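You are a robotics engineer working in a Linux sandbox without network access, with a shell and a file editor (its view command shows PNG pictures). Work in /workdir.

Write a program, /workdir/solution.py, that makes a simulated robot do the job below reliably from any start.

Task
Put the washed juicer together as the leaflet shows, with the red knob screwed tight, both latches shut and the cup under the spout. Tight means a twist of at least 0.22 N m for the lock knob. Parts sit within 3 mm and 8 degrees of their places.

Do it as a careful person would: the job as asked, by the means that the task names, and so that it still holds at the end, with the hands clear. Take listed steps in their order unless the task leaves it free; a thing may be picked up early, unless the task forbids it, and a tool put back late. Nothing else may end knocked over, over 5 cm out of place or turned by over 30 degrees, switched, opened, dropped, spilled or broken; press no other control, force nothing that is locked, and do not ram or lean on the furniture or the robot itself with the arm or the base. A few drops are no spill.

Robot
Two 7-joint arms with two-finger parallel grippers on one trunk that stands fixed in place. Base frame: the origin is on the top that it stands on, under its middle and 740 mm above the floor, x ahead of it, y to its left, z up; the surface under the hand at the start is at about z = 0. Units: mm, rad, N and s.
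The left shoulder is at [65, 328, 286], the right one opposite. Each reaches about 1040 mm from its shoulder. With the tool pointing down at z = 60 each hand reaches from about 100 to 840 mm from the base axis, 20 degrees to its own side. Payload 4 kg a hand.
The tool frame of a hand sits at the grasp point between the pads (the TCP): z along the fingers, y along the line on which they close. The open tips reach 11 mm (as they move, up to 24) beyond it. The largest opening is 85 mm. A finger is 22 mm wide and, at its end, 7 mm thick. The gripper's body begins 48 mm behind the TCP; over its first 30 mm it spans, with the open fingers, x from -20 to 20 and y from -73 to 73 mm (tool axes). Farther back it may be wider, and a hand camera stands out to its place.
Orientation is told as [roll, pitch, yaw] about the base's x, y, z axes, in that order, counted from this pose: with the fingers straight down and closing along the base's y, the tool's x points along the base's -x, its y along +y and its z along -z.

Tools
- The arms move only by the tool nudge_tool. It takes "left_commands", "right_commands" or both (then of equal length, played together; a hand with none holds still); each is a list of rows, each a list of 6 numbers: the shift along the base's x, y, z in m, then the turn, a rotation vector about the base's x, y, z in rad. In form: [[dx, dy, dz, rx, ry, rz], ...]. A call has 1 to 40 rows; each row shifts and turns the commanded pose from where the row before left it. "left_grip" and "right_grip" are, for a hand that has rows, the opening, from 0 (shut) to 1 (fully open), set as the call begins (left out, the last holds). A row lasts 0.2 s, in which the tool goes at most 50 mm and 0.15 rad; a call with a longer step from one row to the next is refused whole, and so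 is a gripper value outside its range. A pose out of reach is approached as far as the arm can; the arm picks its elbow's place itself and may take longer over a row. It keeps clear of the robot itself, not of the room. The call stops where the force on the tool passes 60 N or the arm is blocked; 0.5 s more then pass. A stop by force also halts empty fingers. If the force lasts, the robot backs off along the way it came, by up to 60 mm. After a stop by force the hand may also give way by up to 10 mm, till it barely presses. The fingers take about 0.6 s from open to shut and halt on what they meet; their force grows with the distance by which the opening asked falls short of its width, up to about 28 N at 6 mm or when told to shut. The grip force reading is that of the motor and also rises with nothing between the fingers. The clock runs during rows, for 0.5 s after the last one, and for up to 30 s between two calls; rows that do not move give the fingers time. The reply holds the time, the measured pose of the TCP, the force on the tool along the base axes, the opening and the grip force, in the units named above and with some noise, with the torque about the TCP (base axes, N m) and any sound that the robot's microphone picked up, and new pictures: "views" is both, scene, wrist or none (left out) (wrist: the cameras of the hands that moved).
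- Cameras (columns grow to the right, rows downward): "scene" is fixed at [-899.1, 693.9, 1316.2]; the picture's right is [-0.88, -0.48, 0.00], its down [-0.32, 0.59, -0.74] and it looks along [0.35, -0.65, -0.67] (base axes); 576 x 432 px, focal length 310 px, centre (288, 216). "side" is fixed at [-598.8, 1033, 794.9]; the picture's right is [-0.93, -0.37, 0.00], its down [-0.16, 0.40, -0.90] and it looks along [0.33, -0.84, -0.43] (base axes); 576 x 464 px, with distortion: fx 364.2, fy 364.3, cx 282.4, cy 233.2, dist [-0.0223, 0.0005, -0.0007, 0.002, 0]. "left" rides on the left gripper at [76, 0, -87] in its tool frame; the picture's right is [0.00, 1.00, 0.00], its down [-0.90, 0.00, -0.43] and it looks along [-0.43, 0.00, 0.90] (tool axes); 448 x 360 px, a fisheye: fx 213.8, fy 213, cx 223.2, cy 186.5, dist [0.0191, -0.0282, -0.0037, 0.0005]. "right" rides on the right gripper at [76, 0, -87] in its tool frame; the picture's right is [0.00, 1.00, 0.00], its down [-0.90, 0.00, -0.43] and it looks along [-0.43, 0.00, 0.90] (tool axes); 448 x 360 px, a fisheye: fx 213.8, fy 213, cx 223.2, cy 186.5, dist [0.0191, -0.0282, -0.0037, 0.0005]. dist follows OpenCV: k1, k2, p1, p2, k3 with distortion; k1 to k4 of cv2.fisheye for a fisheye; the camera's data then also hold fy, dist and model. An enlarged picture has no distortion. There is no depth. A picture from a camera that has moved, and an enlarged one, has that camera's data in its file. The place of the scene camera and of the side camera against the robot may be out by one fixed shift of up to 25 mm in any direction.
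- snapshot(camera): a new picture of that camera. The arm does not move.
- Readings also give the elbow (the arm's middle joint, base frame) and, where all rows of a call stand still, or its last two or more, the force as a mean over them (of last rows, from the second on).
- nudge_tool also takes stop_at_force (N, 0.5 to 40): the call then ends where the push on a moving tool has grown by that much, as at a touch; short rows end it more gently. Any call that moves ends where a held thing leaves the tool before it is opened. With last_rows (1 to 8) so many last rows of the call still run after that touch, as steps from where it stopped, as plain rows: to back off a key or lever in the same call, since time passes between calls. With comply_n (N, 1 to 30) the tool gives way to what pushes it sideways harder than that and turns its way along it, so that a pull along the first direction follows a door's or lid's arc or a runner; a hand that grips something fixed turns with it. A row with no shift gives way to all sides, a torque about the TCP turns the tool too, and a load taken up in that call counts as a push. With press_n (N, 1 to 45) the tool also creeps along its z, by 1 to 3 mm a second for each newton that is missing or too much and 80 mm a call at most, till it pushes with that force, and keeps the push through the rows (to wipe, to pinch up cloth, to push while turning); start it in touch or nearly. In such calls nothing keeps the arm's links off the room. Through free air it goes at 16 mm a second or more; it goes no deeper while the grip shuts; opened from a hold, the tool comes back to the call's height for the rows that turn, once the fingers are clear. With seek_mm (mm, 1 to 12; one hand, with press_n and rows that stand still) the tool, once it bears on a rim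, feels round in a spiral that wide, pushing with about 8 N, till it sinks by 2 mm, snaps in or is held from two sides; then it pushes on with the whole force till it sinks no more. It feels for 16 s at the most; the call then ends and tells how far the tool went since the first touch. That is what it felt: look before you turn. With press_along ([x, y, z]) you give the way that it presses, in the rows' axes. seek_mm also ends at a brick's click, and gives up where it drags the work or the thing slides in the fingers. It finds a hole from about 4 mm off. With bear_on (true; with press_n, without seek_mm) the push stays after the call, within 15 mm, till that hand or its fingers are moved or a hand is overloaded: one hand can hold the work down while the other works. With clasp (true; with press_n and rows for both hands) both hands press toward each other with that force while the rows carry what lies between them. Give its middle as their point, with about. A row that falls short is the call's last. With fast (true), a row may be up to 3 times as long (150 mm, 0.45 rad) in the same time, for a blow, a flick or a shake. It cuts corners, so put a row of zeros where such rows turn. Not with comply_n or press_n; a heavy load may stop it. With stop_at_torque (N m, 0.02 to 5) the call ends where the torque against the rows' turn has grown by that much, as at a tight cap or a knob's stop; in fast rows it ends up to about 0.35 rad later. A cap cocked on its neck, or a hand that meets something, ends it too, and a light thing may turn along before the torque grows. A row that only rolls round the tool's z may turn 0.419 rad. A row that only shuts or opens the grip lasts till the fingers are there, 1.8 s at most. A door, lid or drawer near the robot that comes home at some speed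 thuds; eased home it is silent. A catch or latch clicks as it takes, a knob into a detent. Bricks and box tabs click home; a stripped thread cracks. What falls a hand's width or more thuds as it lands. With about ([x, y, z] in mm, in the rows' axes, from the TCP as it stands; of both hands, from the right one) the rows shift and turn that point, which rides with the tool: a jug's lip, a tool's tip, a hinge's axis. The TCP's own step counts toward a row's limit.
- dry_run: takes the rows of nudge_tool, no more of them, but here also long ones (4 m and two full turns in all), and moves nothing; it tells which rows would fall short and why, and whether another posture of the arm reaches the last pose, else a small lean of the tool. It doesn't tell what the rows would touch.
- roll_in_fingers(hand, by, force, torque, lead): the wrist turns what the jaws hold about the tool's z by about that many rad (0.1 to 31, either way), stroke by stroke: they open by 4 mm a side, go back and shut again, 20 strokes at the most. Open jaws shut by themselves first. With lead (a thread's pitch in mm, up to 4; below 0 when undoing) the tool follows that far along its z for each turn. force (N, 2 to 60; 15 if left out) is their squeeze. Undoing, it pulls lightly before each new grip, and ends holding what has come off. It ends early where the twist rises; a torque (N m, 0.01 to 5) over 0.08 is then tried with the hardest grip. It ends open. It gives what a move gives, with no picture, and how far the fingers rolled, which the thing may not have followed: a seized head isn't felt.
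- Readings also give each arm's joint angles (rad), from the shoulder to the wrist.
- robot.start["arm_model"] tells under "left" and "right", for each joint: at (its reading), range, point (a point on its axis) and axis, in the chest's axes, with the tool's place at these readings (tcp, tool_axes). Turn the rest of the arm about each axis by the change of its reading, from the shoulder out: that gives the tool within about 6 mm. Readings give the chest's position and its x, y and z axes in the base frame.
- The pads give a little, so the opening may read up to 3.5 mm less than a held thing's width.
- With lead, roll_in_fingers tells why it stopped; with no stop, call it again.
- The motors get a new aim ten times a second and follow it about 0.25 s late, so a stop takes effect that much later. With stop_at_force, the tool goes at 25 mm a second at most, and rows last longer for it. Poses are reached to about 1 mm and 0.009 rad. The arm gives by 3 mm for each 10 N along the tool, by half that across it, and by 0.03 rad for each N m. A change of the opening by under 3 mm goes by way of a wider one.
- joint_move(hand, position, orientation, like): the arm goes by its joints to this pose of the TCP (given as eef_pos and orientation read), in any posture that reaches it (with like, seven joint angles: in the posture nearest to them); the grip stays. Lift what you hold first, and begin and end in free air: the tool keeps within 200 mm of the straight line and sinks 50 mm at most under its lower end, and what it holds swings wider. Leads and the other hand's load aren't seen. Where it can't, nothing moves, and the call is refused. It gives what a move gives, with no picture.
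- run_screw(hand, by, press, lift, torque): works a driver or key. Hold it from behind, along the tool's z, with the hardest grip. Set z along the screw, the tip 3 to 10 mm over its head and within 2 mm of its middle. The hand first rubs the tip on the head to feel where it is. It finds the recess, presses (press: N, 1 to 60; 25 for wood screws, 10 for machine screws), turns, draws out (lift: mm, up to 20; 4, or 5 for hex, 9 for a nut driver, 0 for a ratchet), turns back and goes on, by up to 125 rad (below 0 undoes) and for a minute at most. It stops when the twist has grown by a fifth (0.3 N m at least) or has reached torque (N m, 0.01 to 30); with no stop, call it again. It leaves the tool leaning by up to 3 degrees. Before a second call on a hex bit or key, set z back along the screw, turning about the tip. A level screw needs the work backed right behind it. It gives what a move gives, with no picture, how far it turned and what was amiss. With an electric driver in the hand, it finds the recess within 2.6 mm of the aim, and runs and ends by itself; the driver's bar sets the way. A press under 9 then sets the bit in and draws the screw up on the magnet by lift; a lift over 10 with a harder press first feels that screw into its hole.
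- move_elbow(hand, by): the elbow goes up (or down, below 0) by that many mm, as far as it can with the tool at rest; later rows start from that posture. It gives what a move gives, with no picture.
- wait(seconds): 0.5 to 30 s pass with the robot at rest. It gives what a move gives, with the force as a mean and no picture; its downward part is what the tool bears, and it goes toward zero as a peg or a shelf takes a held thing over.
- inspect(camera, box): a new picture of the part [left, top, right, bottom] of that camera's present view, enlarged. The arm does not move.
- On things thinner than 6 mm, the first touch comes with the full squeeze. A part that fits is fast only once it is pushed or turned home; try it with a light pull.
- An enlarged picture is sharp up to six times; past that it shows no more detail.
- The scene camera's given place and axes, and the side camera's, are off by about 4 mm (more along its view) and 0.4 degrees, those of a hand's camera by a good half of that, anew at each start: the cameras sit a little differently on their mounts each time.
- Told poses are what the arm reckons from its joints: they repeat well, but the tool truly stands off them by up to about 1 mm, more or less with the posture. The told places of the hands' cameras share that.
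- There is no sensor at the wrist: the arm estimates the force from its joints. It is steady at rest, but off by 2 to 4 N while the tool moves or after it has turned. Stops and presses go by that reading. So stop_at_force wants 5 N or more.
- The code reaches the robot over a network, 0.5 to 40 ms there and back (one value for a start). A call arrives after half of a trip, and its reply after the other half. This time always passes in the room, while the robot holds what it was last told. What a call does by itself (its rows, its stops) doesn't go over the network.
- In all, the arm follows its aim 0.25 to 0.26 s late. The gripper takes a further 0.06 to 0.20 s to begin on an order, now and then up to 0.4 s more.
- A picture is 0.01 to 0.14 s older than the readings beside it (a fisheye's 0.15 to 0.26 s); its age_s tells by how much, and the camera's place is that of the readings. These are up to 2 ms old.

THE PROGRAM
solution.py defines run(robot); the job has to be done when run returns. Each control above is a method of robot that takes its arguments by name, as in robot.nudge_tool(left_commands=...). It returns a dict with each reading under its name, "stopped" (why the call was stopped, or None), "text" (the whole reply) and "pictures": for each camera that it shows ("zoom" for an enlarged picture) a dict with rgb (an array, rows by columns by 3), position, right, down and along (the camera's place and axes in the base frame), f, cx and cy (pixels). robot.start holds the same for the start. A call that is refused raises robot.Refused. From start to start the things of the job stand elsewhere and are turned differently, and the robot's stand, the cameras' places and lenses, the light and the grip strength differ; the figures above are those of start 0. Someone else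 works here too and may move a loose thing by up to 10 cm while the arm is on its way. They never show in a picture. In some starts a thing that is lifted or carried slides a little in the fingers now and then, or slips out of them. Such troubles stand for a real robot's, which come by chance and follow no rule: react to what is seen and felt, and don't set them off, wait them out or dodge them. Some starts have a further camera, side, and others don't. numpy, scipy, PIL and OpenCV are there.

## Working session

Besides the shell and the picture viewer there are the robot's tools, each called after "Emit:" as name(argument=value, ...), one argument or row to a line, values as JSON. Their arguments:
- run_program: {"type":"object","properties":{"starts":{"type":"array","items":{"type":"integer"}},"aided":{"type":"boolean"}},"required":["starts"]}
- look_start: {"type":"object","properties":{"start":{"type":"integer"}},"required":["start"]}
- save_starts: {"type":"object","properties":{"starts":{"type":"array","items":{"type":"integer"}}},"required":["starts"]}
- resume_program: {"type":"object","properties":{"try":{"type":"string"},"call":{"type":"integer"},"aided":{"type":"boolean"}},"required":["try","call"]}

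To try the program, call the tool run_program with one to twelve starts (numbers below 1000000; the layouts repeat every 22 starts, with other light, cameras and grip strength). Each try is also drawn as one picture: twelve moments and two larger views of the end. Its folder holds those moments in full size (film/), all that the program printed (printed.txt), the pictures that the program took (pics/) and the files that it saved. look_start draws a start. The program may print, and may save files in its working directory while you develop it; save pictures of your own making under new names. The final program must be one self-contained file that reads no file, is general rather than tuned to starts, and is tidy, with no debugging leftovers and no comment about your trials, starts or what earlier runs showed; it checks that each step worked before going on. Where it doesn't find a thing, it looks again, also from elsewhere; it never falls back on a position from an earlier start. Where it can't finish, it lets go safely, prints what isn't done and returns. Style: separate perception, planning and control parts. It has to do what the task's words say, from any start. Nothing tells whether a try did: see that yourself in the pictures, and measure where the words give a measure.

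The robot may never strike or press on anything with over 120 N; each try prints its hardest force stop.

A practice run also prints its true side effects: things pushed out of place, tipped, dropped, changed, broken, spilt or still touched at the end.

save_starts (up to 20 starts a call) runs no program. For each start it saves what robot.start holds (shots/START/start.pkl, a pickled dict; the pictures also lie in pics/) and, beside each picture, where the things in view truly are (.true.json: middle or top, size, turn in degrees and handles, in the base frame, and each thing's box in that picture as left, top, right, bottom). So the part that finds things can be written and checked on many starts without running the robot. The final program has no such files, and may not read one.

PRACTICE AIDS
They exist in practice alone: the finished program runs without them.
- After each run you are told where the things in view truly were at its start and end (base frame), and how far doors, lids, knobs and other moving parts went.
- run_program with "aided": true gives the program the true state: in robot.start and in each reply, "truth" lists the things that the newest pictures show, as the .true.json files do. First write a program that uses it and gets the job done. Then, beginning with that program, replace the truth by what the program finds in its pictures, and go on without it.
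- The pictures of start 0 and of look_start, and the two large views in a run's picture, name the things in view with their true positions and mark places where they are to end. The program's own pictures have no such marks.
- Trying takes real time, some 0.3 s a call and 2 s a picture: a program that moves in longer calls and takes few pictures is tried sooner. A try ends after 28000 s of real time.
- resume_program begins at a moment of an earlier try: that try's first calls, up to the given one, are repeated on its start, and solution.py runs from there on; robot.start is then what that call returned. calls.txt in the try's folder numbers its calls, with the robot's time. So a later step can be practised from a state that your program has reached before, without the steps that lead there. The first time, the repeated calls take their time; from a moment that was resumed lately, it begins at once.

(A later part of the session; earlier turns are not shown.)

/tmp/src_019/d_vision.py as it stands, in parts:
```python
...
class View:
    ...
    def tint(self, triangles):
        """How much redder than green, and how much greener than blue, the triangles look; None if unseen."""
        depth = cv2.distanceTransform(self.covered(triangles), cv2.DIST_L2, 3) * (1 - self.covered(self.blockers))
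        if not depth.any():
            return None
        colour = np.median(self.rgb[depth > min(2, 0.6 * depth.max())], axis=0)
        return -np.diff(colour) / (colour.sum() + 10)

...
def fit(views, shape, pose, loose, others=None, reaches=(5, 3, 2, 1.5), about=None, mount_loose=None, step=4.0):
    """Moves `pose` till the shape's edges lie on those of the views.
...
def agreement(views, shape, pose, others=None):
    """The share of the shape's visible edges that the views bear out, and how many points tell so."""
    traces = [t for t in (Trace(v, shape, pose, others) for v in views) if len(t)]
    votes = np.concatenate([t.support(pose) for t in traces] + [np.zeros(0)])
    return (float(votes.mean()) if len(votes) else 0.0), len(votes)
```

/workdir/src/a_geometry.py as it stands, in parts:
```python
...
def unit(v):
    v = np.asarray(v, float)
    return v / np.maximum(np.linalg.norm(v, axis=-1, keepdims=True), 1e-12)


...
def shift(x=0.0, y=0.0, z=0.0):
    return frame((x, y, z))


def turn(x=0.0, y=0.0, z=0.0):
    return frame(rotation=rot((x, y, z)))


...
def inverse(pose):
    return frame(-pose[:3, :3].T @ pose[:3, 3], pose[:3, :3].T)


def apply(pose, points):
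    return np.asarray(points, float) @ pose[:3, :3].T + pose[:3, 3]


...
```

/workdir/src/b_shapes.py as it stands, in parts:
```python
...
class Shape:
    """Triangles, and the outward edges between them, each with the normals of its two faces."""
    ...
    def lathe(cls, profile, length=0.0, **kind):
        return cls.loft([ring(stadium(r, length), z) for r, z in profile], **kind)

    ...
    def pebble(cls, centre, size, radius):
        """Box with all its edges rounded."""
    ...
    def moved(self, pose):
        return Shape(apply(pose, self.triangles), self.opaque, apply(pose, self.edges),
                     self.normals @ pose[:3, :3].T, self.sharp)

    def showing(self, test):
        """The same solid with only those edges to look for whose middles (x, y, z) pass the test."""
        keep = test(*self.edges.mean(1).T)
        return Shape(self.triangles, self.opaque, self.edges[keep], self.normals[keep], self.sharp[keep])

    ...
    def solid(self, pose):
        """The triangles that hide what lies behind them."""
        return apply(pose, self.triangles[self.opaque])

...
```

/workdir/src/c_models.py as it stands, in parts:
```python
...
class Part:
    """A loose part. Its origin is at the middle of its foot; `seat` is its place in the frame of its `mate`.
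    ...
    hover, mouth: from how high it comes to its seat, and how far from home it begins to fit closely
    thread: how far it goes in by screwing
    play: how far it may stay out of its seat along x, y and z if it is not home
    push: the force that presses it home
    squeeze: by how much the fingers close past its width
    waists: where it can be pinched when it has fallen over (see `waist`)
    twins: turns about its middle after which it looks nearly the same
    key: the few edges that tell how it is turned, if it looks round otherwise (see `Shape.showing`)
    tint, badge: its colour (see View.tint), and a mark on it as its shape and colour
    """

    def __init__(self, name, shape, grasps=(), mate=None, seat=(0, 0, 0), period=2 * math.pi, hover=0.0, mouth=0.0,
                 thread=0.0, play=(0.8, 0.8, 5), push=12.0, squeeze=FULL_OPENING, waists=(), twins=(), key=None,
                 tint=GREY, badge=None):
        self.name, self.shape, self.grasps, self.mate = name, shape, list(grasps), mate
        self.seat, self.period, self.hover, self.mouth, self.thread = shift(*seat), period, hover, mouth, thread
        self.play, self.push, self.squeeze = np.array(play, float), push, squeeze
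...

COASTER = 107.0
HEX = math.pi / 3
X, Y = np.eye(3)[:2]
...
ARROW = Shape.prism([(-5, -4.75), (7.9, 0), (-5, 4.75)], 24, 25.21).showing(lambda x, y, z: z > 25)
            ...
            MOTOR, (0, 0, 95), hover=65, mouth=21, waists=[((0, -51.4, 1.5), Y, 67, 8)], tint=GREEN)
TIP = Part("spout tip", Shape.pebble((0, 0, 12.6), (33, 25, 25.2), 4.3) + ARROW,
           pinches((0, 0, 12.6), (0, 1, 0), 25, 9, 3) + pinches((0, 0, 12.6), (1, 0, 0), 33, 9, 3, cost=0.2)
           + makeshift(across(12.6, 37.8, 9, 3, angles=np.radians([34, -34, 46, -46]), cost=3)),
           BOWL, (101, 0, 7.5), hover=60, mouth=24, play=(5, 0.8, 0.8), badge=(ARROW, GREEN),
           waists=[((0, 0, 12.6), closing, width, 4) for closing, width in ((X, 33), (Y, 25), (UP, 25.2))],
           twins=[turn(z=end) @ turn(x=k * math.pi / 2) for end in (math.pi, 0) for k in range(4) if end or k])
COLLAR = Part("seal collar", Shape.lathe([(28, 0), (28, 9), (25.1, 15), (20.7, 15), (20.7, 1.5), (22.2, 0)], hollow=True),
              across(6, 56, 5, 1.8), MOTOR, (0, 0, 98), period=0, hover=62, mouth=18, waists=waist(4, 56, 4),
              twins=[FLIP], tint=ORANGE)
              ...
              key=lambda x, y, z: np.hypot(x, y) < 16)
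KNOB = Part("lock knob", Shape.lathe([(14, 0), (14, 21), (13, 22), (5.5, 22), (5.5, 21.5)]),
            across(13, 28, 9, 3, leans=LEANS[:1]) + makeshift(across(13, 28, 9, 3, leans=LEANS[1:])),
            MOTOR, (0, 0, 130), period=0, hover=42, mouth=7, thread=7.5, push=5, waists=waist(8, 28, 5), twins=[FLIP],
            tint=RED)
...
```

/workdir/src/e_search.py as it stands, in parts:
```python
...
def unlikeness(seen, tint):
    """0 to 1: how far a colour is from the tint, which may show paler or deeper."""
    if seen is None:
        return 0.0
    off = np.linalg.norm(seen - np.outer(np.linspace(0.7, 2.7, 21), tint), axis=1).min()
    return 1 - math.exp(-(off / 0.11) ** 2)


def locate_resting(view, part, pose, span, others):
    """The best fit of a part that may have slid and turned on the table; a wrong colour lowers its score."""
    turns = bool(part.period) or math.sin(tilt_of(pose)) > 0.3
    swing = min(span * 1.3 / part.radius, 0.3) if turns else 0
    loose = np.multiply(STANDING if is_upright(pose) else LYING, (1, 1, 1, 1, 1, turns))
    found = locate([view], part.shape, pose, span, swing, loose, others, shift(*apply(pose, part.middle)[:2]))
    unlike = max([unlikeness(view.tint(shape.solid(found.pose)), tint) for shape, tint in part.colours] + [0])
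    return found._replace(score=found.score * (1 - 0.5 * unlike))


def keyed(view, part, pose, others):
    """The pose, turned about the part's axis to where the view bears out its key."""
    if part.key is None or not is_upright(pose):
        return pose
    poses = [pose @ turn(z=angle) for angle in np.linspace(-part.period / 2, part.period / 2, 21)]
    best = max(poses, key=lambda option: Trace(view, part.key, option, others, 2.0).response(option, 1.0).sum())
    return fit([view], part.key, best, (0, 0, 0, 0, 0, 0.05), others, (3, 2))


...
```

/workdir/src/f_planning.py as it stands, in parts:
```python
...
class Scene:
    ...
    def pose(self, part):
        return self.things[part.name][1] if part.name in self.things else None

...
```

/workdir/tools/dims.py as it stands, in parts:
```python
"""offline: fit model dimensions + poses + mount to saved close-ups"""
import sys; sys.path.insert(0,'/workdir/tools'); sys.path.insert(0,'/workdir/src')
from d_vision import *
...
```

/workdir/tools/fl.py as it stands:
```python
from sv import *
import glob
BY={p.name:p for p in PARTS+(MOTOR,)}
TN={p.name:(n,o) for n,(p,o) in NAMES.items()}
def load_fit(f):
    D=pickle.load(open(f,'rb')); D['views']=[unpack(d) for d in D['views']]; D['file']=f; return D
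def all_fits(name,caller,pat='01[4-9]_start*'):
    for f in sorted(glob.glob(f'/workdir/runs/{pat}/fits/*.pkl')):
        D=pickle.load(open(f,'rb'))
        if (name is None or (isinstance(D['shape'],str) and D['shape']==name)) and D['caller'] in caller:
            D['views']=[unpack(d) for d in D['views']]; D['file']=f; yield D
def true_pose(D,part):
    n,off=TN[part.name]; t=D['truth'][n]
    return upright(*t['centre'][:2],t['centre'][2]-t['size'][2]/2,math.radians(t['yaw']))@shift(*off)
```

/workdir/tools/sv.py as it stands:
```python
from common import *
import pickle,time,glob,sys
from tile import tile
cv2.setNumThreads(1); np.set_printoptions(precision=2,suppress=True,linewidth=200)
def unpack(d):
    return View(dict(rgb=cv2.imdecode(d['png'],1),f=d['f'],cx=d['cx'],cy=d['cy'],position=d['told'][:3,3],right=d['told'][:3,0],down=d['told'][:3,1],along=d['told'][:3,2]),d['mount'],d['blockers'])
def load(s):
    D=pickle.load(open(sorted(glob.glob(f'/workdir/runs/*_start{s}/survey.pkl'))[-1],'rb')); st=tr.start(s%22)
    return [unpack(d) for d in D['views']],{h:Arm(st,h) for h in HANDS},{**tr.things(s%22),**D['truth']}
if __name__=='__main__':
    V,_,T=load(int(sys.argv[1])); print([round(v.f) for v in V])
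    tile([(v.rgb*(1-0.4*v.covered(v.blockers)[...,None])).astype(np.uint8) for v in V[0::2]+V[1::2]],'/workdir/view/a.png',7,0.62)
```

View /workdir/view/a.png

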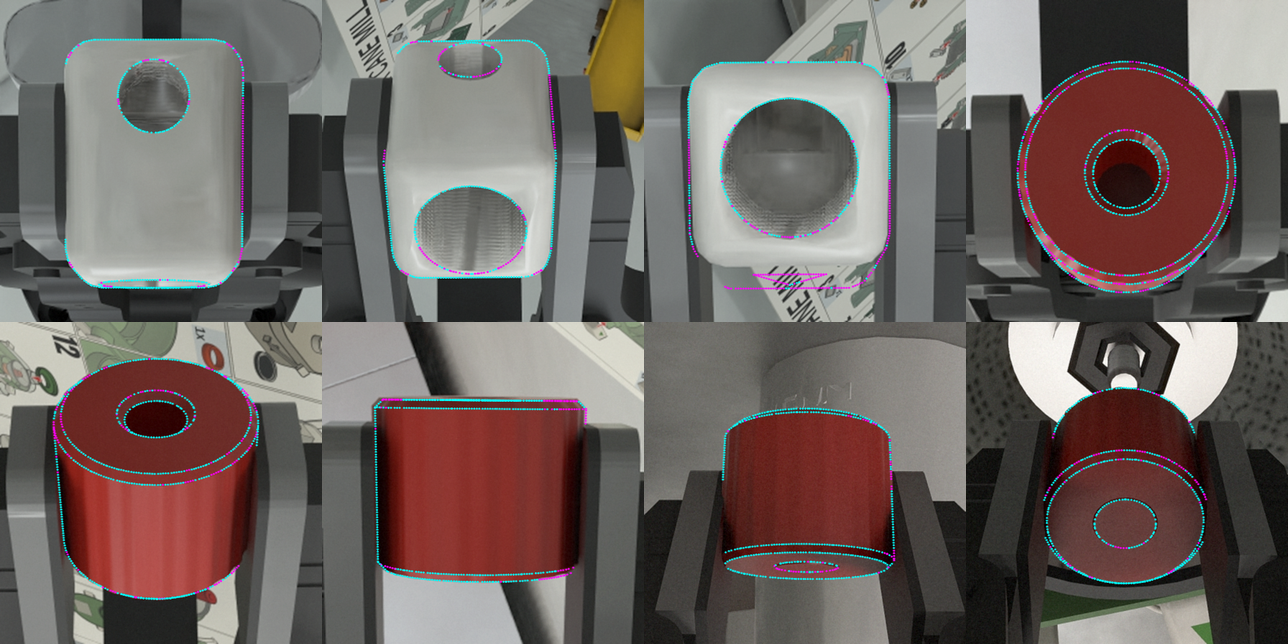

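```bash
cd /workdir/tools; export OMP_NUM_THREADS=1 OPENBLAS_NUM_THREADS=1; cat > /tmp/e4.py <<'E'
import sys; sys.path.insert(0,'/workdir/tools'); from ed import sub
sub('c','''COASTER = 107.0
''','''def tip_shape():
    outlet, bore = (Shape.lathe([(radius, -0.01), (radius, 1)]).showing(lambda x, y, z: z < 0) for radius in (4.9, 8.35))
    return (Shape.pebble((0, 0, 12.6), (33, 25, 25.2), 4.3) + ARROW + outlet.moved(shift(7.9))
            + bore.moved(shift(-16.5, 0, 12.6) @ turn(y=math.pi / 2)))


def knob_shape():
    return Shape.lathe([(4.27, 16), (4.27, 1), (5.3, 0), (12.9, 0), (13.9, 1), (13.9, 21), (12.9, 22), (5.1, 22), (5.1, 21.5)])


COASTER = 107.0
''')
sub('c','''TIP = Part("spout tip", Shape.pebble((0, 0, 12.6), (33, 25, 25.2), 4.3) + ARROW,''','''TIP = Part("spout tip", tip_shape(),''')
sub('c','''KNOB = Part("lock knob", Shape.lathe([(14, 0), (14, 21), (13, 22), (5.5, 22), (5.5, 21.5)]),''','''KNOB = Part("lock knob", knob_shape(),''')
sub('c','and a mark on it as its shape and colour','and a mark on its top as its shape and colour')
sub('e','''    unlike = max([unlikeness(view.tint(shape.solid(found.pose)), tint) for shape, tint in part.colours] + [0])
''','''    shown = part.colours if unit(view.eye - pose[:3, 3]) @ pose[:3, 2] > 0.3 else part.colours[:1]
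    unlike = max([unlikeness(view.tint(shape.solid(found.pose)), tint) for shape, tint in shown] + [0])
''')
sub('e','''def keyed(view''','''def evidence(finding):
    """How many more points speak for a finding than against it."""
    return (2 * finding.score - 1) * finding.points


def keyed(view''')
E
python3 /tmp/e4.py; cat > t2.py <<'E'
from fl import *
def show(tag,v,part,pose,span,others):
    F=[locate_resting(v,part,pose@t,span,others) for t in part.twins]; E=np.array([evidence(f) for f in F])
    k=1+E[1:].argmax(); print(tag,part.name[-4:],f'{F[0].score:.2f}/{F[k].score:.2f} ev {E[0]:.0f}/{E[k]:.0f} k{k}','  <<<<' if E[k]>E[0] else '')
for name,d,q in pickle.load(open('/tmp/under_all.pkl','rb')):
    if len(BY[name].twins)>1:
        v=unpack(d); part=BY[name]; flip=turn(x=math.pi)@inverse(q) if unit(v.eye-q[:3,3])@q[:3,2]<-.3 else None
        if flip is None: continue
        v.told=flip@v.told; v.blockers=apply(flip,v.blockers); show('under',v,part,flip@q,6,None)
for part in (KNOB,COLLAR,TIP):
  for D in list(all_fits(part.name,('locate',),'023_start*'))[::3 if part is not TIP else 7]:
    if D['loose'] is None or D['loose'][0]!=5 or D['truth'][TN[part.name][0]]['centre'][2]>30: continue
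    show(D['file'][18:]+f" {D['span']}",D['views'][0],part,true_pose(D,part),D['span'],D['others'])
E
timeout 560 python3 t2.py
```

```text
under knob 0.65/0.52 ev 218/20 k1 
under knob 0.75/0.51 ev 272/9 k1 
under llar 0.82/0.46 ev 472/-64 k1 
under llar 0.89/0.46 ev 511/-40 k1 
under  tip 0.79/0.78 ev 215/167 k5 
under  tip 0.56/0.72 ev 52/121 k4   <<<<
start66/fits/058.pkl 14 knob 0.82/0.79 ev 241/246 k1   <<<<
start66/fits/063.pkl 14 knob 0.91/0.76 ev 374/271 k1 
start68/fits/067.pkl 6 knob 0.80/0.71 ev 299/232 k1 
start70/fits/061.pkl 6 knob 0.84/0.80 ev 305/283 k1 
start70/fits/064.pkl 14 knob 0.79/0.79 ev 205/221 k1   <<<<
start70/fits/069.pkl 8 knob 0.76/0.74 ev 212/209 k1 
start70/fits/072.pkl 14 knob 0.93/0.82 ev 331/274 k1 
start72/fits/064.pkl 14 knob 0.77/0.76 ev 197/209 k1   <<<<
start72/fits/069.pkl 14 knob 0.92/0.76 ev 352/248 k1 
start73/fits/055.pkl 6 knob 0.77/0.76 ev 248/265 k1   <<<<
start73/fits/060.pkl 6 knob 0.68/0.62 ev 218/164 k1 
start75/fits/057.pkl 8 knob 0.85/0.75 ev 329/254 k1 
start77/fits/056.pkl 14 knob 0.92/0.79 ev 352/269 k1 
start78/fits/057.pkl 6 knob 0.72/0.63 ev 220/147 k1 
start78/fits/062.pkl 6 knob 0.84/0.71 ev 346/241 k1 
start82/fits/112.pkl 8 knob 0.84/0.73 ev 340/247 k1 
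start85/fits/056.pkl 14 knob 0.92/0.80 ev 329/264 k1 
start66/fits/037.pkl 14 llar 0.95/0.30 ev 516/-282 k1 
start68/fits/046.pkl 6 llar 0.97/0.42 ev 482/-102 k1 
start72/fits/043.pkl 14 llar 0.98/0.33 ev 452/-198 k1 
start73/fits/034.pkl 6 llar 0.97/0.45 ev 522/-72 k1 
start77/fits/035.pkl 14 llar 0.95/0.37 ev 466/-156 k1 
start78/fits/034.pkl 6 llar 0.97/0.42 ev 497/-110 k1 
start85/fits/035.pkl 14 llar 0.95/0.40 ev 544/-133 k1 
start66/fits/028.pkl 14  tip 0.86/0.83 ev 233/170 k7 
start68/fits/039.pkl 6  tip 0.92/0.94 ev 264/223 k7 
start72/fits/036.pkl 6  tip 0.69/0.93 ev 125/216 k7   <<<<
start75/fits/024.pkl 14  tip 0.87/0.84 ev 189/134 k7 
start78/fits/024.pkl 14  tip 0.85/0.79 ev 218/150 k5 
start82/fits/033.pkl 14  tip 0.89/0.89 ev 252/200 k7 
start82/fits/040.pkl 6  tip 0.87/0.84 ev 322/234 k7 
start82/fits/047.pkl 6  tip 0.87/0.84 ev 322/234 k7 
start82/fits/056.pkl 8  tip 0.94/0.95 ev 349/285 k7 
start82/fits/063.pkl 14  tip 0.95/0.94 ev 285/223 k5 
start82/fits/070.pkl 6  tip 0.92/0.78 ev 348/227 k6 
start85/fits/028.pkl 6  tip 0.90/0.88 ev 271/196 k7 
```

```bash
cd /workdir/tools; export OMP_NUM_THREADS=1 OPENBLAS_NUM_THREADS=1; cat > t2.py <<'E'
from fl import *
def ev(v,part,pose,others):
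    out=[]
    for t in part.twins:
        p=fit([v],part.shape,pose@t,(1.5,1.5,.5,.01,.01,.03),others,(5,3,2),shift(*apply(pose,part.middle))); s,n=agreement([v],part.shape,p,others); out.append((2*s-1)*n)
    return np.array(out)
def show(tag,v,part,pose,span,others):
    o=[]
    for t in (part.twins[0],part.twins[-1]):
        f=locate_resting(v,part,pose@t,span,others); E=ev(v,part,f.pose@inverse(t),others); k=1+E[1:].argmax()
        o.append(f'{f.score:.2f} n{f.points} ev {E[0]:.0f}/{E[k]:.0f} k{k}'+('  <<<<' if E[k]>E[0] else ''))
    print(tag,part.name[-4:],' | '.join(o))
for name,d,q in pickle.load(open('/tmp/under_all.pkl','rb')):
    if len(BY[name].twins)>1:
        v=unpack(d); part=BY[name]; flip=turn(x=math.pi)@inverse(q) if unit(v.eye-q[:3,3])@q[:3,2]<-.3 else None
        if flip is None: continue
        v.told=flip@v.told; v.blockers=apply(flip,v.blockers); show('under',v,part,flip@q,6,None)
for part in (KNOB,COLLAR,TIP):
  for D in list(all_fits(part.name,('locate',),'023_start*'))[::2 if part is KNOB else 5]:
    if D['loose'] is None or D['loose'][0]!=5 or D['truth'][TN[part.name][0]]['centre'][2]>30: continue
    show(D['file'][18:]+f" {D['span']}",D['views'][0],part,true_pose(D,part),D['span'],D['others'])
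D=load_fit('/workdir/runs/023_start72/fits/036.pkl'); v=D['views'][0]; f=locate_resting(v,TIP,true_pose(D,TIP),6,None); print(v.tint(ARROW.solid(f.pose)),v.tint(TIP.shape.solid(f.pose)),unit(v.eye-f.pose[:3,3]))
E
timeout 560 python3 t2.py
```

```text
under knob 0.65 n703 ev 247/33 k1 | 0.52 n623 ev 244/33 k1
under knob 0.75 n542 ev 307/207 k1 | 0.51 n486 ev 306/216 k1
under llar 0.82 n748 ev 528/-52 k1 | 0.46 n730 ev 625/-58 k1
under llar 0.89 n663 ev 514/-184 k1 | 0.46 n558 ev 510/-11 k1
under  tip 0.79 n373 ev 213/163 k7 | 0.78 n294 ev 214/177 k5
under  tip 0.56 n428 ev 53/136 k2  <<<< | 0.57 n378 ev 58/124 k2  <<<<
start66/fits/058.pkl 14 knob 0.82 n382 ev 255/247 k1 | 0.79 n423 ev 255/247 k1
start66/fits/062.pkl 8 knob 0.80 n470 ev 283/257 k1 | 0.74 n521 ev 286/259 k1
start66/fits/064.pkl 6 knob 0.71 n603 ev 241/249 k1  <<<< | 0.64 n670 ev 245/242 k1
start68/fits/067.pkl 6 knob 0.80 n499 ev 332/259 k1 | 0.71 n554 ev 335/266 k1
start70/fits/060.pkl 14 knob 0.79 n354 ev 205/215 k1  <<<< | 0.78 n375 ev 207/204 k1
start70/fits/062.pkl 6 knob 0.84 n448 ev 301/299 k1 | 0.80 n471 ev 299/299 k1
start70/fits/064.pkl 14 knob 0.79 n359 ev 223/235 k1  <<<< | 0.79 n381 ev 224/234 k1  <<<<
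start70/fits/066.pkl 6 knob 0.84 n456 ev 296/287 k1 | 0.80 n481 ev 293/288 k1
start70/fits/070.pkl 8 knob 0.76 n411 ev 212/252 k1  <<<< | 0.74 n445 ev 218/251 k1  <<<<
start70/fits/072.pkl 14 knob 0.93 n386 ev 339/280 k1 | 0.82 n429 ev 339/291 k1
start70/fits/074.pkl 6 knob 0.78 n497 ev 294/230 k1 | 0.70 n552 ev 296/232 k1
start72/fits/065.pkl 6 knob 0.76 n501 ev 298/291 k1 | 0.77 n535 ev 302/296 k1
start72/fits/069.pkl 14 knob 0.92 n421 ev 359/268 k1 | 0.76 n468 ev 361/272 k1
start73/fits/054.pkl 14 knob 0.81 n380 ev 232/233 k1  <<<< | 0.77 n420 ev 232/234 k1  <<<<
start73/fits/058.pkl 8 knob 0.84 n467 ev 321/279 k1 | 0.77 n518 ev 320/278 k1
start73/fits/060.pkl 6 knob 0.68 n609 ev 212/141 k1 | 0.62 n675 ev 208/158 k1
start75/fits/054.pkl 6 knob 0.79 n457 ev 278/271 k1 | 0.76 n498 ev 288/272 k1
start75/fits/058.pkl 14 knob 0.94 n418 ev 367/284 k1 | 0.80 n466 ev 364/278 k1
start77/fits/056.pkl 14 knob 0.92 n414 ev 361/297 k1 | 0.79 n460 ev 360/290 k1
start78/fits/056.pkl 14 knob 0.80 n390 ev 234/206 k1 | 0.70 n434 ev 240/209 k1
start78/fits/060.pkl 8 knob 0.72 n468 ev 290/189 k1 | 0.68 n522 ev 302/194 k1
start78/fits/062.pkl 6 knob 0.84 n509 ev 332/273 k1 | 0.71 n565 ev 336/273 k1
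start82/fits/109.pkl 6 knob 0.71 n483 ev 248/246 k1 | 0.71 n526 ev 252/248 k1
start82/fits/113.pkl 14 knob 0.95 n396 ev 356/286 k1 | 0.82 n440 ev 355/282 k1
start85/fits/056.pkl 14 knob 0.92 n391 ev 336/280 k1 | 0.80 n435 ev 338/281 k1
start66/fits/037.pkl 14 llar 0.95 n570 ev 521/-109 k1 | 0.30 n701 ev -320/-261 k1  <<<<
start70/fits/039.pkl 6 llar 0.97 n516 ev 490/-53 k1 | 0.46 n653 ev 489/-56 k1
start75/fits/032.pkl 14 llar 0.97 n496 ev 474/-95 k1 | 0.34 n610 ev -265/-175 k1  <<<<
start78/fits/034.pkl 6 llar 0.97 n525 ev 506/-117 k1 | 0.42 n664 ev 504/-106 k1
start66/fits/028.pkl 14  tip 0.86 n321 ev 242/178 k7 | 0.83 n258 ev 242/174 k7
start68/fits/037.pkl 14  tip 0.85 n251 ev 172/123 k5 | 0.80 n198 ev 174/126 k5
start70/fits/031.pkl 6  tip 0.70 n409 ev 315/233 k7 | 0.81 n331 ev 309/229 k5
start72/fits/037.pkl 6  tip 0.69 n323 ev 288/211 k7 | 0.93 n251 ev 280/224 k5
start75/fits/023.pkl 14  tip 0.87 n255 ev 190/130 k7 | 0.84 n196 ev 185/135 k7
start77/fits/027.pkl 14  tip 0.98 n258 ev 253/195 k7 | 0.99 n196 ev 253/195 k5
start78/fits/026.pkl 6  tip 0.85 n405 ev 308/203 k6 | 0.74 n335 ev 308/203 k6
start82/fits/033.pkl 14  tip 0.89 n323 ev 259/201 k5 | 0.89 n257 ev 256/201 k7
start82/fits/038.pkl 14  tip 0.89 n323 ev 259/201 k5 | 0.89 n257 ev 256/201 k7
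start82/fits/043.pkl 6  tip 0.87 n431 ev 317/251 k5 | 0.84 n341 ev 325/240 k5
start82/fits/050.pkl 8  tip 0.94 n396 ev 358/284 k5 | 0.95 n314 ev 356/287 k5
start82/fits/055.pkl 8  tip 0.94 n396 ev 358/284 k5 | 0.95 n314 ev 356/287 k5
start82/fits/060.pkl 14  tip 0.95 n318 ev 289/231 k7 | 0.93 n256 ev 290/229 k5
start82/fits/065.pkl 14  tip 0.95 n318 ev 289/231 k7 | 0.93 n256 ev 290/229 k5
start82/fits/070.pkl 6  tip 0.92 n414 ev 352/234 k2 | 0.69 n338 ev 353/230 k6
start85/fits/026.pkl 14  tip 0.95 n258 ev 232/177 k7 | 0.95 n196 ev 231/177 k7
[-0.04  0.02] [-0.01  0.  ] [ 0.44 -0.07  0.9 ]
```

```bash
cd /workdir && wc -l src/*.py && cat tools/build.py && cat src/i_looking.py
```

```text
   114 src/a_geometry.py
   157 src/b_shapes.py
   279 src/c_models.py
   224 src/d_vision.py
   248 src/e_search.py
   680 src/f_planning.py
   132 src/g_control.py
    98 src/h_arms.py
   244 src/i_looking.py
   302 src/j_job.py
  2478 total
"""python3 tools/build.py [hook file]  -> solution.py"""
import sys,glob,re
out=[]
for f in sorted(glob.glob('/workdir/src/[a-z]_*.py')):
    s=re.sub(r'^from [a-z]_\w+ import \*\n','',open(f).read(),flags=re.M).strip('\n'); out.append(s)
s='\n\n\n'.join(out)+'\n'
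if len(sys.argv)>1:
    s="import os\nos.environ['OMP_NUM_THREADS']=os.environ['OPENBLAS_NUM_THREADS']='1'\n"+s
    for h in sys.argv[1:]: s+='\n\n'+open(f'/workdir/tools/{h}.py').read()
else:
    s=re.sub(r'^def note\(.*\n    pass\n\n\n','',s,flags=re.M)
    s=re.sub(r'^ *note\(.*\n','',s,flags=re.M)
open('/workdir/solution.py','w').write(s); compile(s,'solution.py','exec'); print(len(s.splitlines()),'lines')
from h_arms import *

# ======================================================================================
# Control, part 3: looking, which keeps the scene up to date
# ======================================================================================

LARGE_FIRST = ((BOWL,), (DISH, BASKET, COVER, DRAWER, COLLAR, CUP), (PUSHER, KNOB, COUPLING, TIP))
FACING_THE_ROBOT = np.radians(np.arange(-114, -65, 1.5))


class Lookout:
    def __init__(self, arms):
        self.arms, self.scene = arms, arms.scene
        self.mistaken = collections.defaultdict(list)
        self.upset = set()

    def past_arms(self, hand, view):
        """The view, with both arms and the hand's load counted as hiding what lies behind them."""
        balls = [self.arms.balls(each)[:11 if each is hand else None] for each in self.arms.hands.values()]
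        view.blockers = np.concatenate([view.blockers, ball_triangles(np.concatenate(balls))])
        if hand.load is not None:
            view.blockers = np.concatenate([view.blockers, hand.load.part.shape.solid(hand.tool @ hand.load.pose)])
        return view

    def look(self, hand, points, margin):
        return self.past_arms(hand, hand.look(points, margin))

    def scan(self, stations):
        """Views of the table from each of the stations that a hand can reach."""
        views = []
        for tool in stations:
            cost, name = min((self.scene.reach(name, tool)[0][0] + 2 * (name != self.scene.busy), name) for name in HANDS)
            if np.isfinite(cost) and self.scene.room([tool], FULL_OPENING)[0] > 20:
                hand = self.arms.use(name)
                self.arms.travel(hand, tool, FULL_OPENING)
                hand.nudge([STILL])
                views += [self.past_arms(hand, hand.picture((aside, -0.44), 0.56)) for aside in (0.5, -0.48)]
        return views

    def overview(self, views):
        eyes = np.array([view.eye[:2] for view in views])
        known = np.concatenate([shape.solid(pose) for shape, pose in self.scene.things.values()])
        return Overview(views, (-130, eyes[:, 1].min() - 330), (790, eyes[:, 1].max() + 330), known)

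    def survey(self, near=None):
        """Finds the motor unit and all loose parts; after a mishap, it first looks only around `near`."""
        scene, views = self.scene, []
        for stations in survey_rounds(near):
            fresh = self.scan(stations)
            views += fresh
            if fresh:
                self.revisit(fresh, scene.loose())
                self.seek(views)
            missing = [part.name for part in [MOTOR] + scene.loose() if scene.pose(part) is None]
            if not missing:
                if scene.table is None:
                    scene.mark_out_table()
                    scene.clutter = self.overview(views).clutter(scene.footprints())
                return
        raise Lost("not found: " + ", ".join(missing))

    def seek(self, views):
        """Searches the views for whatever has no known place."""
        scene = self.scene
        if scene.pose(MOTOR) is None:
            found = search(self.overview(views), MOTOR, MOTOR.rests[0], scene.things.values(), lambda pose: 1.0)
            note("found", MOTOR, found)
            if found.pose is None:
                return
            scene.put(MOTOR, found.pose)
            for side in (1, -1):
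                scene.put_latch(side, LATCH_OPEN)
        for group in LARGE_FIRST:
            missing = [part for part in group if part in scene.loose() and scene.pose(part) is None]
            overview = self.overview(views) if missing else None
            for part in missing:
                self.seek_part(overview, part)
            if BOWL in missing and scene.table is None:
                self.seek_leaflets(self.overview(views))

    def seek_part(self, overview, part):
        """Searches for one part; once the work has begun, it may also have fallen over."""
        scene, findings = self.scene, []
        for rest in part.rests[:1 if scene.table is None else None]:
            if all(found.score < CERTAIN for found in findings):
                findings.append(search(overview, part, rest, scene.things.values(), functools.partial(self.plausible, part)))
                note("found", part, findings[-1], tilt_of(rest.pose))
        best = max(findings, key=lambda found: found.score)
        if best.pose is not None:
            scene.put(part, best.pose)
        if scene.table is not None:
            self.upset.add(part)

    def plausible(self, part, pose):
        """A part is less likely far from the motor unit, on old clutter, and where a close look did not bear it out."""
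        middle = apply(pose, part.middle)
        remote = np.clip((np.linalg.norm(middle - self.scene.pose(MOTOR)[:3, 3]) - 620) / 200, 0, 1)
        cluttered = (np.linalg.norm(self.scene.clutter[:, :2] - middle[:2], axis=1) < 0.7 * part.radius).sum() > 9
        mistakes = sum(gap(pose, other)[0] < 20 for other in self.mistaken[part])
        return (1 - 0.2 * remote) * 0.8 ** cluttered * 0.85 ** mistakes

    def seek_leaflets(self, overview):
        """Finds the leaflets that stand behind the work, to keep clear of them."""
        scene = self.scene
        for _ in range(3):
            found = search(overview, LEAFLET, LEAFLET.rests[0], scene.things.values(),
                           lambda pose: float(pose[0, 3] > scene.pose(MOTOR)[0, 3] + 140), FACING_THE_ROBOT)
            note("leaflet", found)
            if found.score < 0.64:
                return
            scene.things[f"leaflet {len(scene.things)}"] = (LEAFLET.shape, found.pose)

    def revisit(self, views, parts):
        """Measures again those of the parts that the views show, and forgets the places of those that are gone."""
        scene = self.scene
        for part in parts:
            pose = scene.pose(part)
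            if pose is not None:
                found = recognise(views, part, pose, scene.solids(pose[:3, 3], [part.name]))
                note("revisit", part, found)
                if found.score > LIKELY:
                    scene.put(part, found.pose)
                elif found.score < FAINT and found.points > 1.5 * part.radius:
                    scene.take(part)

    def calibrate(self, hand):
        """Finds how the camera truly sits on the hand, from views of one thing with the wrist turned."""
        scene = self.scene
        for part in [MOTOR] + sorted(scene.loose(), key=lambda part: -part.radius * bool(part.colours)):
            pose = scene.pose(part)
            whole = Part(part.name, scene.assembly_shape()) if part is MOTOR else part
            spot = apply(pose, (0, part.middle[1] / 2, 0))
            tools = np.array([frame((*spot[:2], max(whole.height + 90, 200)), rot(UP * a) @ TOOL_DOWN) for a in ALL_ROUND])
            cost, angles = scene.reach(hand.name, tools)
            cost[scene.clearance(tools, FULL_OPENING, scene.cloud(spot, 250, spacing=8.0)) < 15] = np.inf
            if np.isfinite(cost).sum() < 12:
                continue
            views, sign = [], math.copysign(1, hand.posture[6])
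            for roll in (2.1 * sign, 0, -2.1 * sign):
                self.arms.travel(hand, tools[np.argmin(np.abs(angles[:, 6] - roll) + 1e3 * np.isinf(cost))], FULL_OPENING)
                hand.nudge([STILL])
                views += [self.look(hand, apply(pose, whole.box), 12), self.look(hand, apply(pose, UP * whole.height * 0.8), 75)]
            others = scene.solids(spot, scene.assembly if part is MOTOR else [part.name])
            start = slid(pose, locate_resting(views[2], whole, pose, 15, others).pose)
            fitted = fit(views, whole.shape, start, (5, 5, 0.3, 0.002, 0.002, 0.05 * bool(part.period)), others,
                         (20, 14, 9, 5, 3, 2, 1.5), mount_loose=(3, 3, 3, 0.006, 0.006, 0.006))
            score = agreement(views, whole.shape, fitted, others)[0]
            note("calibrated", hand.name, part, Finding(fitted, score, 0), hand.mount[:3, 3], rotvec(hand.mount[:3, :3]) * 57.3)
            if score > LIKELY:
                scene.move(part, slid(pose, fitted))
                hand.calibrated = True
                return
            hand.mount[:] = np.eye(4)

    def look_round(self, hand, part):
        """Measures the neighbours of a part that the hand is about to take."""
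        scene = self.scene
        near = [other for other in scene.loose()
                if other is not part and gap(scene.pose(other), scene.pose(part))[0] < 170 + other.radius]
        if near:
            self.revisit([self.past_arms(hand, hand.picture((0, -0.15), 0.95))], near)
        for other in near:
            if scene.pose(other) is None:
                raise Mishap(f"the {other.name} is not where it was")

    def sight(self, hand, part, span):
        """Measures a loose part from close by; gives its pose as this camera sees it."""
        scene = self.scene
        pose = scene.pose(part)
        view, others = self.look(hand, apply(pose, part.box), span), scene.solids(pose[:3, 3], [part.name])
        starts = [pose @ twin for twin in part.twins if part in self.upset or is_upright(pose @ twin)]
        findings = [locate_resting(view, part, start, span, others) for start in starts]
        note("twins", [round(f.score, 2) for f in findings]) if len(findings) > 1 else None
        best = np.argmax([found.score + 0.03 * (k == 0) for k, found in enumerate(findings)])
        pose, found = starts[best], findings[best]
        note("sight", part, found)
        if found.score < DOUBTFUL:
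            self.mistaken[part].append(pose)
            scene.take(part)
            raise Mishap(f"the {part.name} is not where it was")
        scene.put(part, slid(pose, keyed(view, part, found.pose, others)))
        return shift(z=found.pose[2, 3] - pose[2, 3]) @ scene.pose(part)

    def sight_assembly(self, hand, points, margin):
        """Measures the juicer as built so far, in a wide view and a close one of the points; gives these views."""
        scene = self.scene
        motor = scene.pose(MOTOR)
        motor = upright(*motor[:2, 3], 0, yaw_of(motor))
        views = [self.look(hand, apply(motor, (10, -40, 100)), 150), self.look(hand, points, margin)]
        shape, others = scene.assembly_shape(), scene.solids(motor[:3, 3], scene.assembly)
        for span, swing in ((8, 0.04), (110, 0.5)):
            found = locate(views, shape, motor, span, swing, (4, 4, 0.35, 0.002, 0.002, 0.03), others)
            note("assembly", MOTOR, found)
            if found.score > DOUBTFUL:
                scene.move(MOTOR, found.pose)
                return views
        raise Mishap("the juicer is not where it was")

    def sight_seat(self, hand, part):
        """Measures the juicer, and then the mate of the part more closely."""
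        scene, mate = self.scene, part.mate
        seat = scene.seats(part)[0]
        views = self.sight_assembly(hand, seat[:3, 3] + UP * min(part.height, part.mouth), min(part.radius + 25, 90))
        others = scene.solids(seat[:3, 3], [mate.name])
        pose = fit(views, mate.shape, scene.pose(mate), (0.8, 0.8, 0.3, 0.002, 0.002, 0.03), others, (3, 2, 1.5))
        note("mate", mate, Finding(pose, *agreement(views, mate.shape, pose, others)))
        scene.move(mate, pose)

    def sight_load(self, hand):
        """Measures how the part sits in the fingers; tells whether it could be made out."""
        part, held, grasp = hand.load
        pose = hand.tool @ held
        found = locate_held(hand.look(apply(pose, part.box), 6), part, pose, hand.tool)
        note("load", part, found, "slid", (inverse(hand.tool) @ found.pose @ grasp.tool)[:3, 3], rotvec((inverse(hand.tool) @ found.pose @ grasp.tool)[:3, :3]) * 57.3, hand.width)
        if found.score > FAINT:
            hand.load = Load(part, inverse(hand.tool) @ found.pose, grasp)
        return found.score > FAINT

    def is_home(self, hand, part):
        """Measures a part that was let go at its seat, and tells whether it sits there."""
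        scene = self.scene
        views = self.sight_assembly(hand, apply(scene.pose(part), part.box), 10)
        seat = scene.nearest_seat(part, scene.pose(part))
        found = locate_seated(views, part, seat, scene.solids(seat[:3, 3], [part.name]))
        distance, angle = gap(seat @ shift(*part.middle), found.pose @ shift(*part.middle))
        note("check", part, found, (inverse(seat) @ found.pose)[:3, 3], distance, angle)
        if found.score < FAINT:
            scene.take(part)
            raise Mishap(f"the {part.name} is not at its seat")
        home = distance < 2.7 and angle < 0.1
        scene.put(part, seat if home else found.pose)
        return home

    def is_shut(self, hand, side):
        """Whether the picture bears out that latch better shut than ajar."""
        scene = self.scene
        motor = scene.pose(MOTOR)
        view, others = self.look(hand, apply(motor, (100 * side, -68, 135)), 60), scene.solids(motor[:3, 3], [f"latch {side}"])
        angles = np.linspace(0, LATCH_OPEN, 16)
        poses = [fit([view], LATCH, motor @ latch_pose(side, a), (0.6, 0.6, 0.4, 0, 0.01, 0), others, (4, 2)) for a in angles]
        scores = [agreement([view], LATCH, pose, others)[0] for pose in poses]
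        note("latch scores", np.round(scores, 2))
        scene.put_latch(side, angles[np.argmax(scores)])
        return np.argmax(scores) <= 1
```

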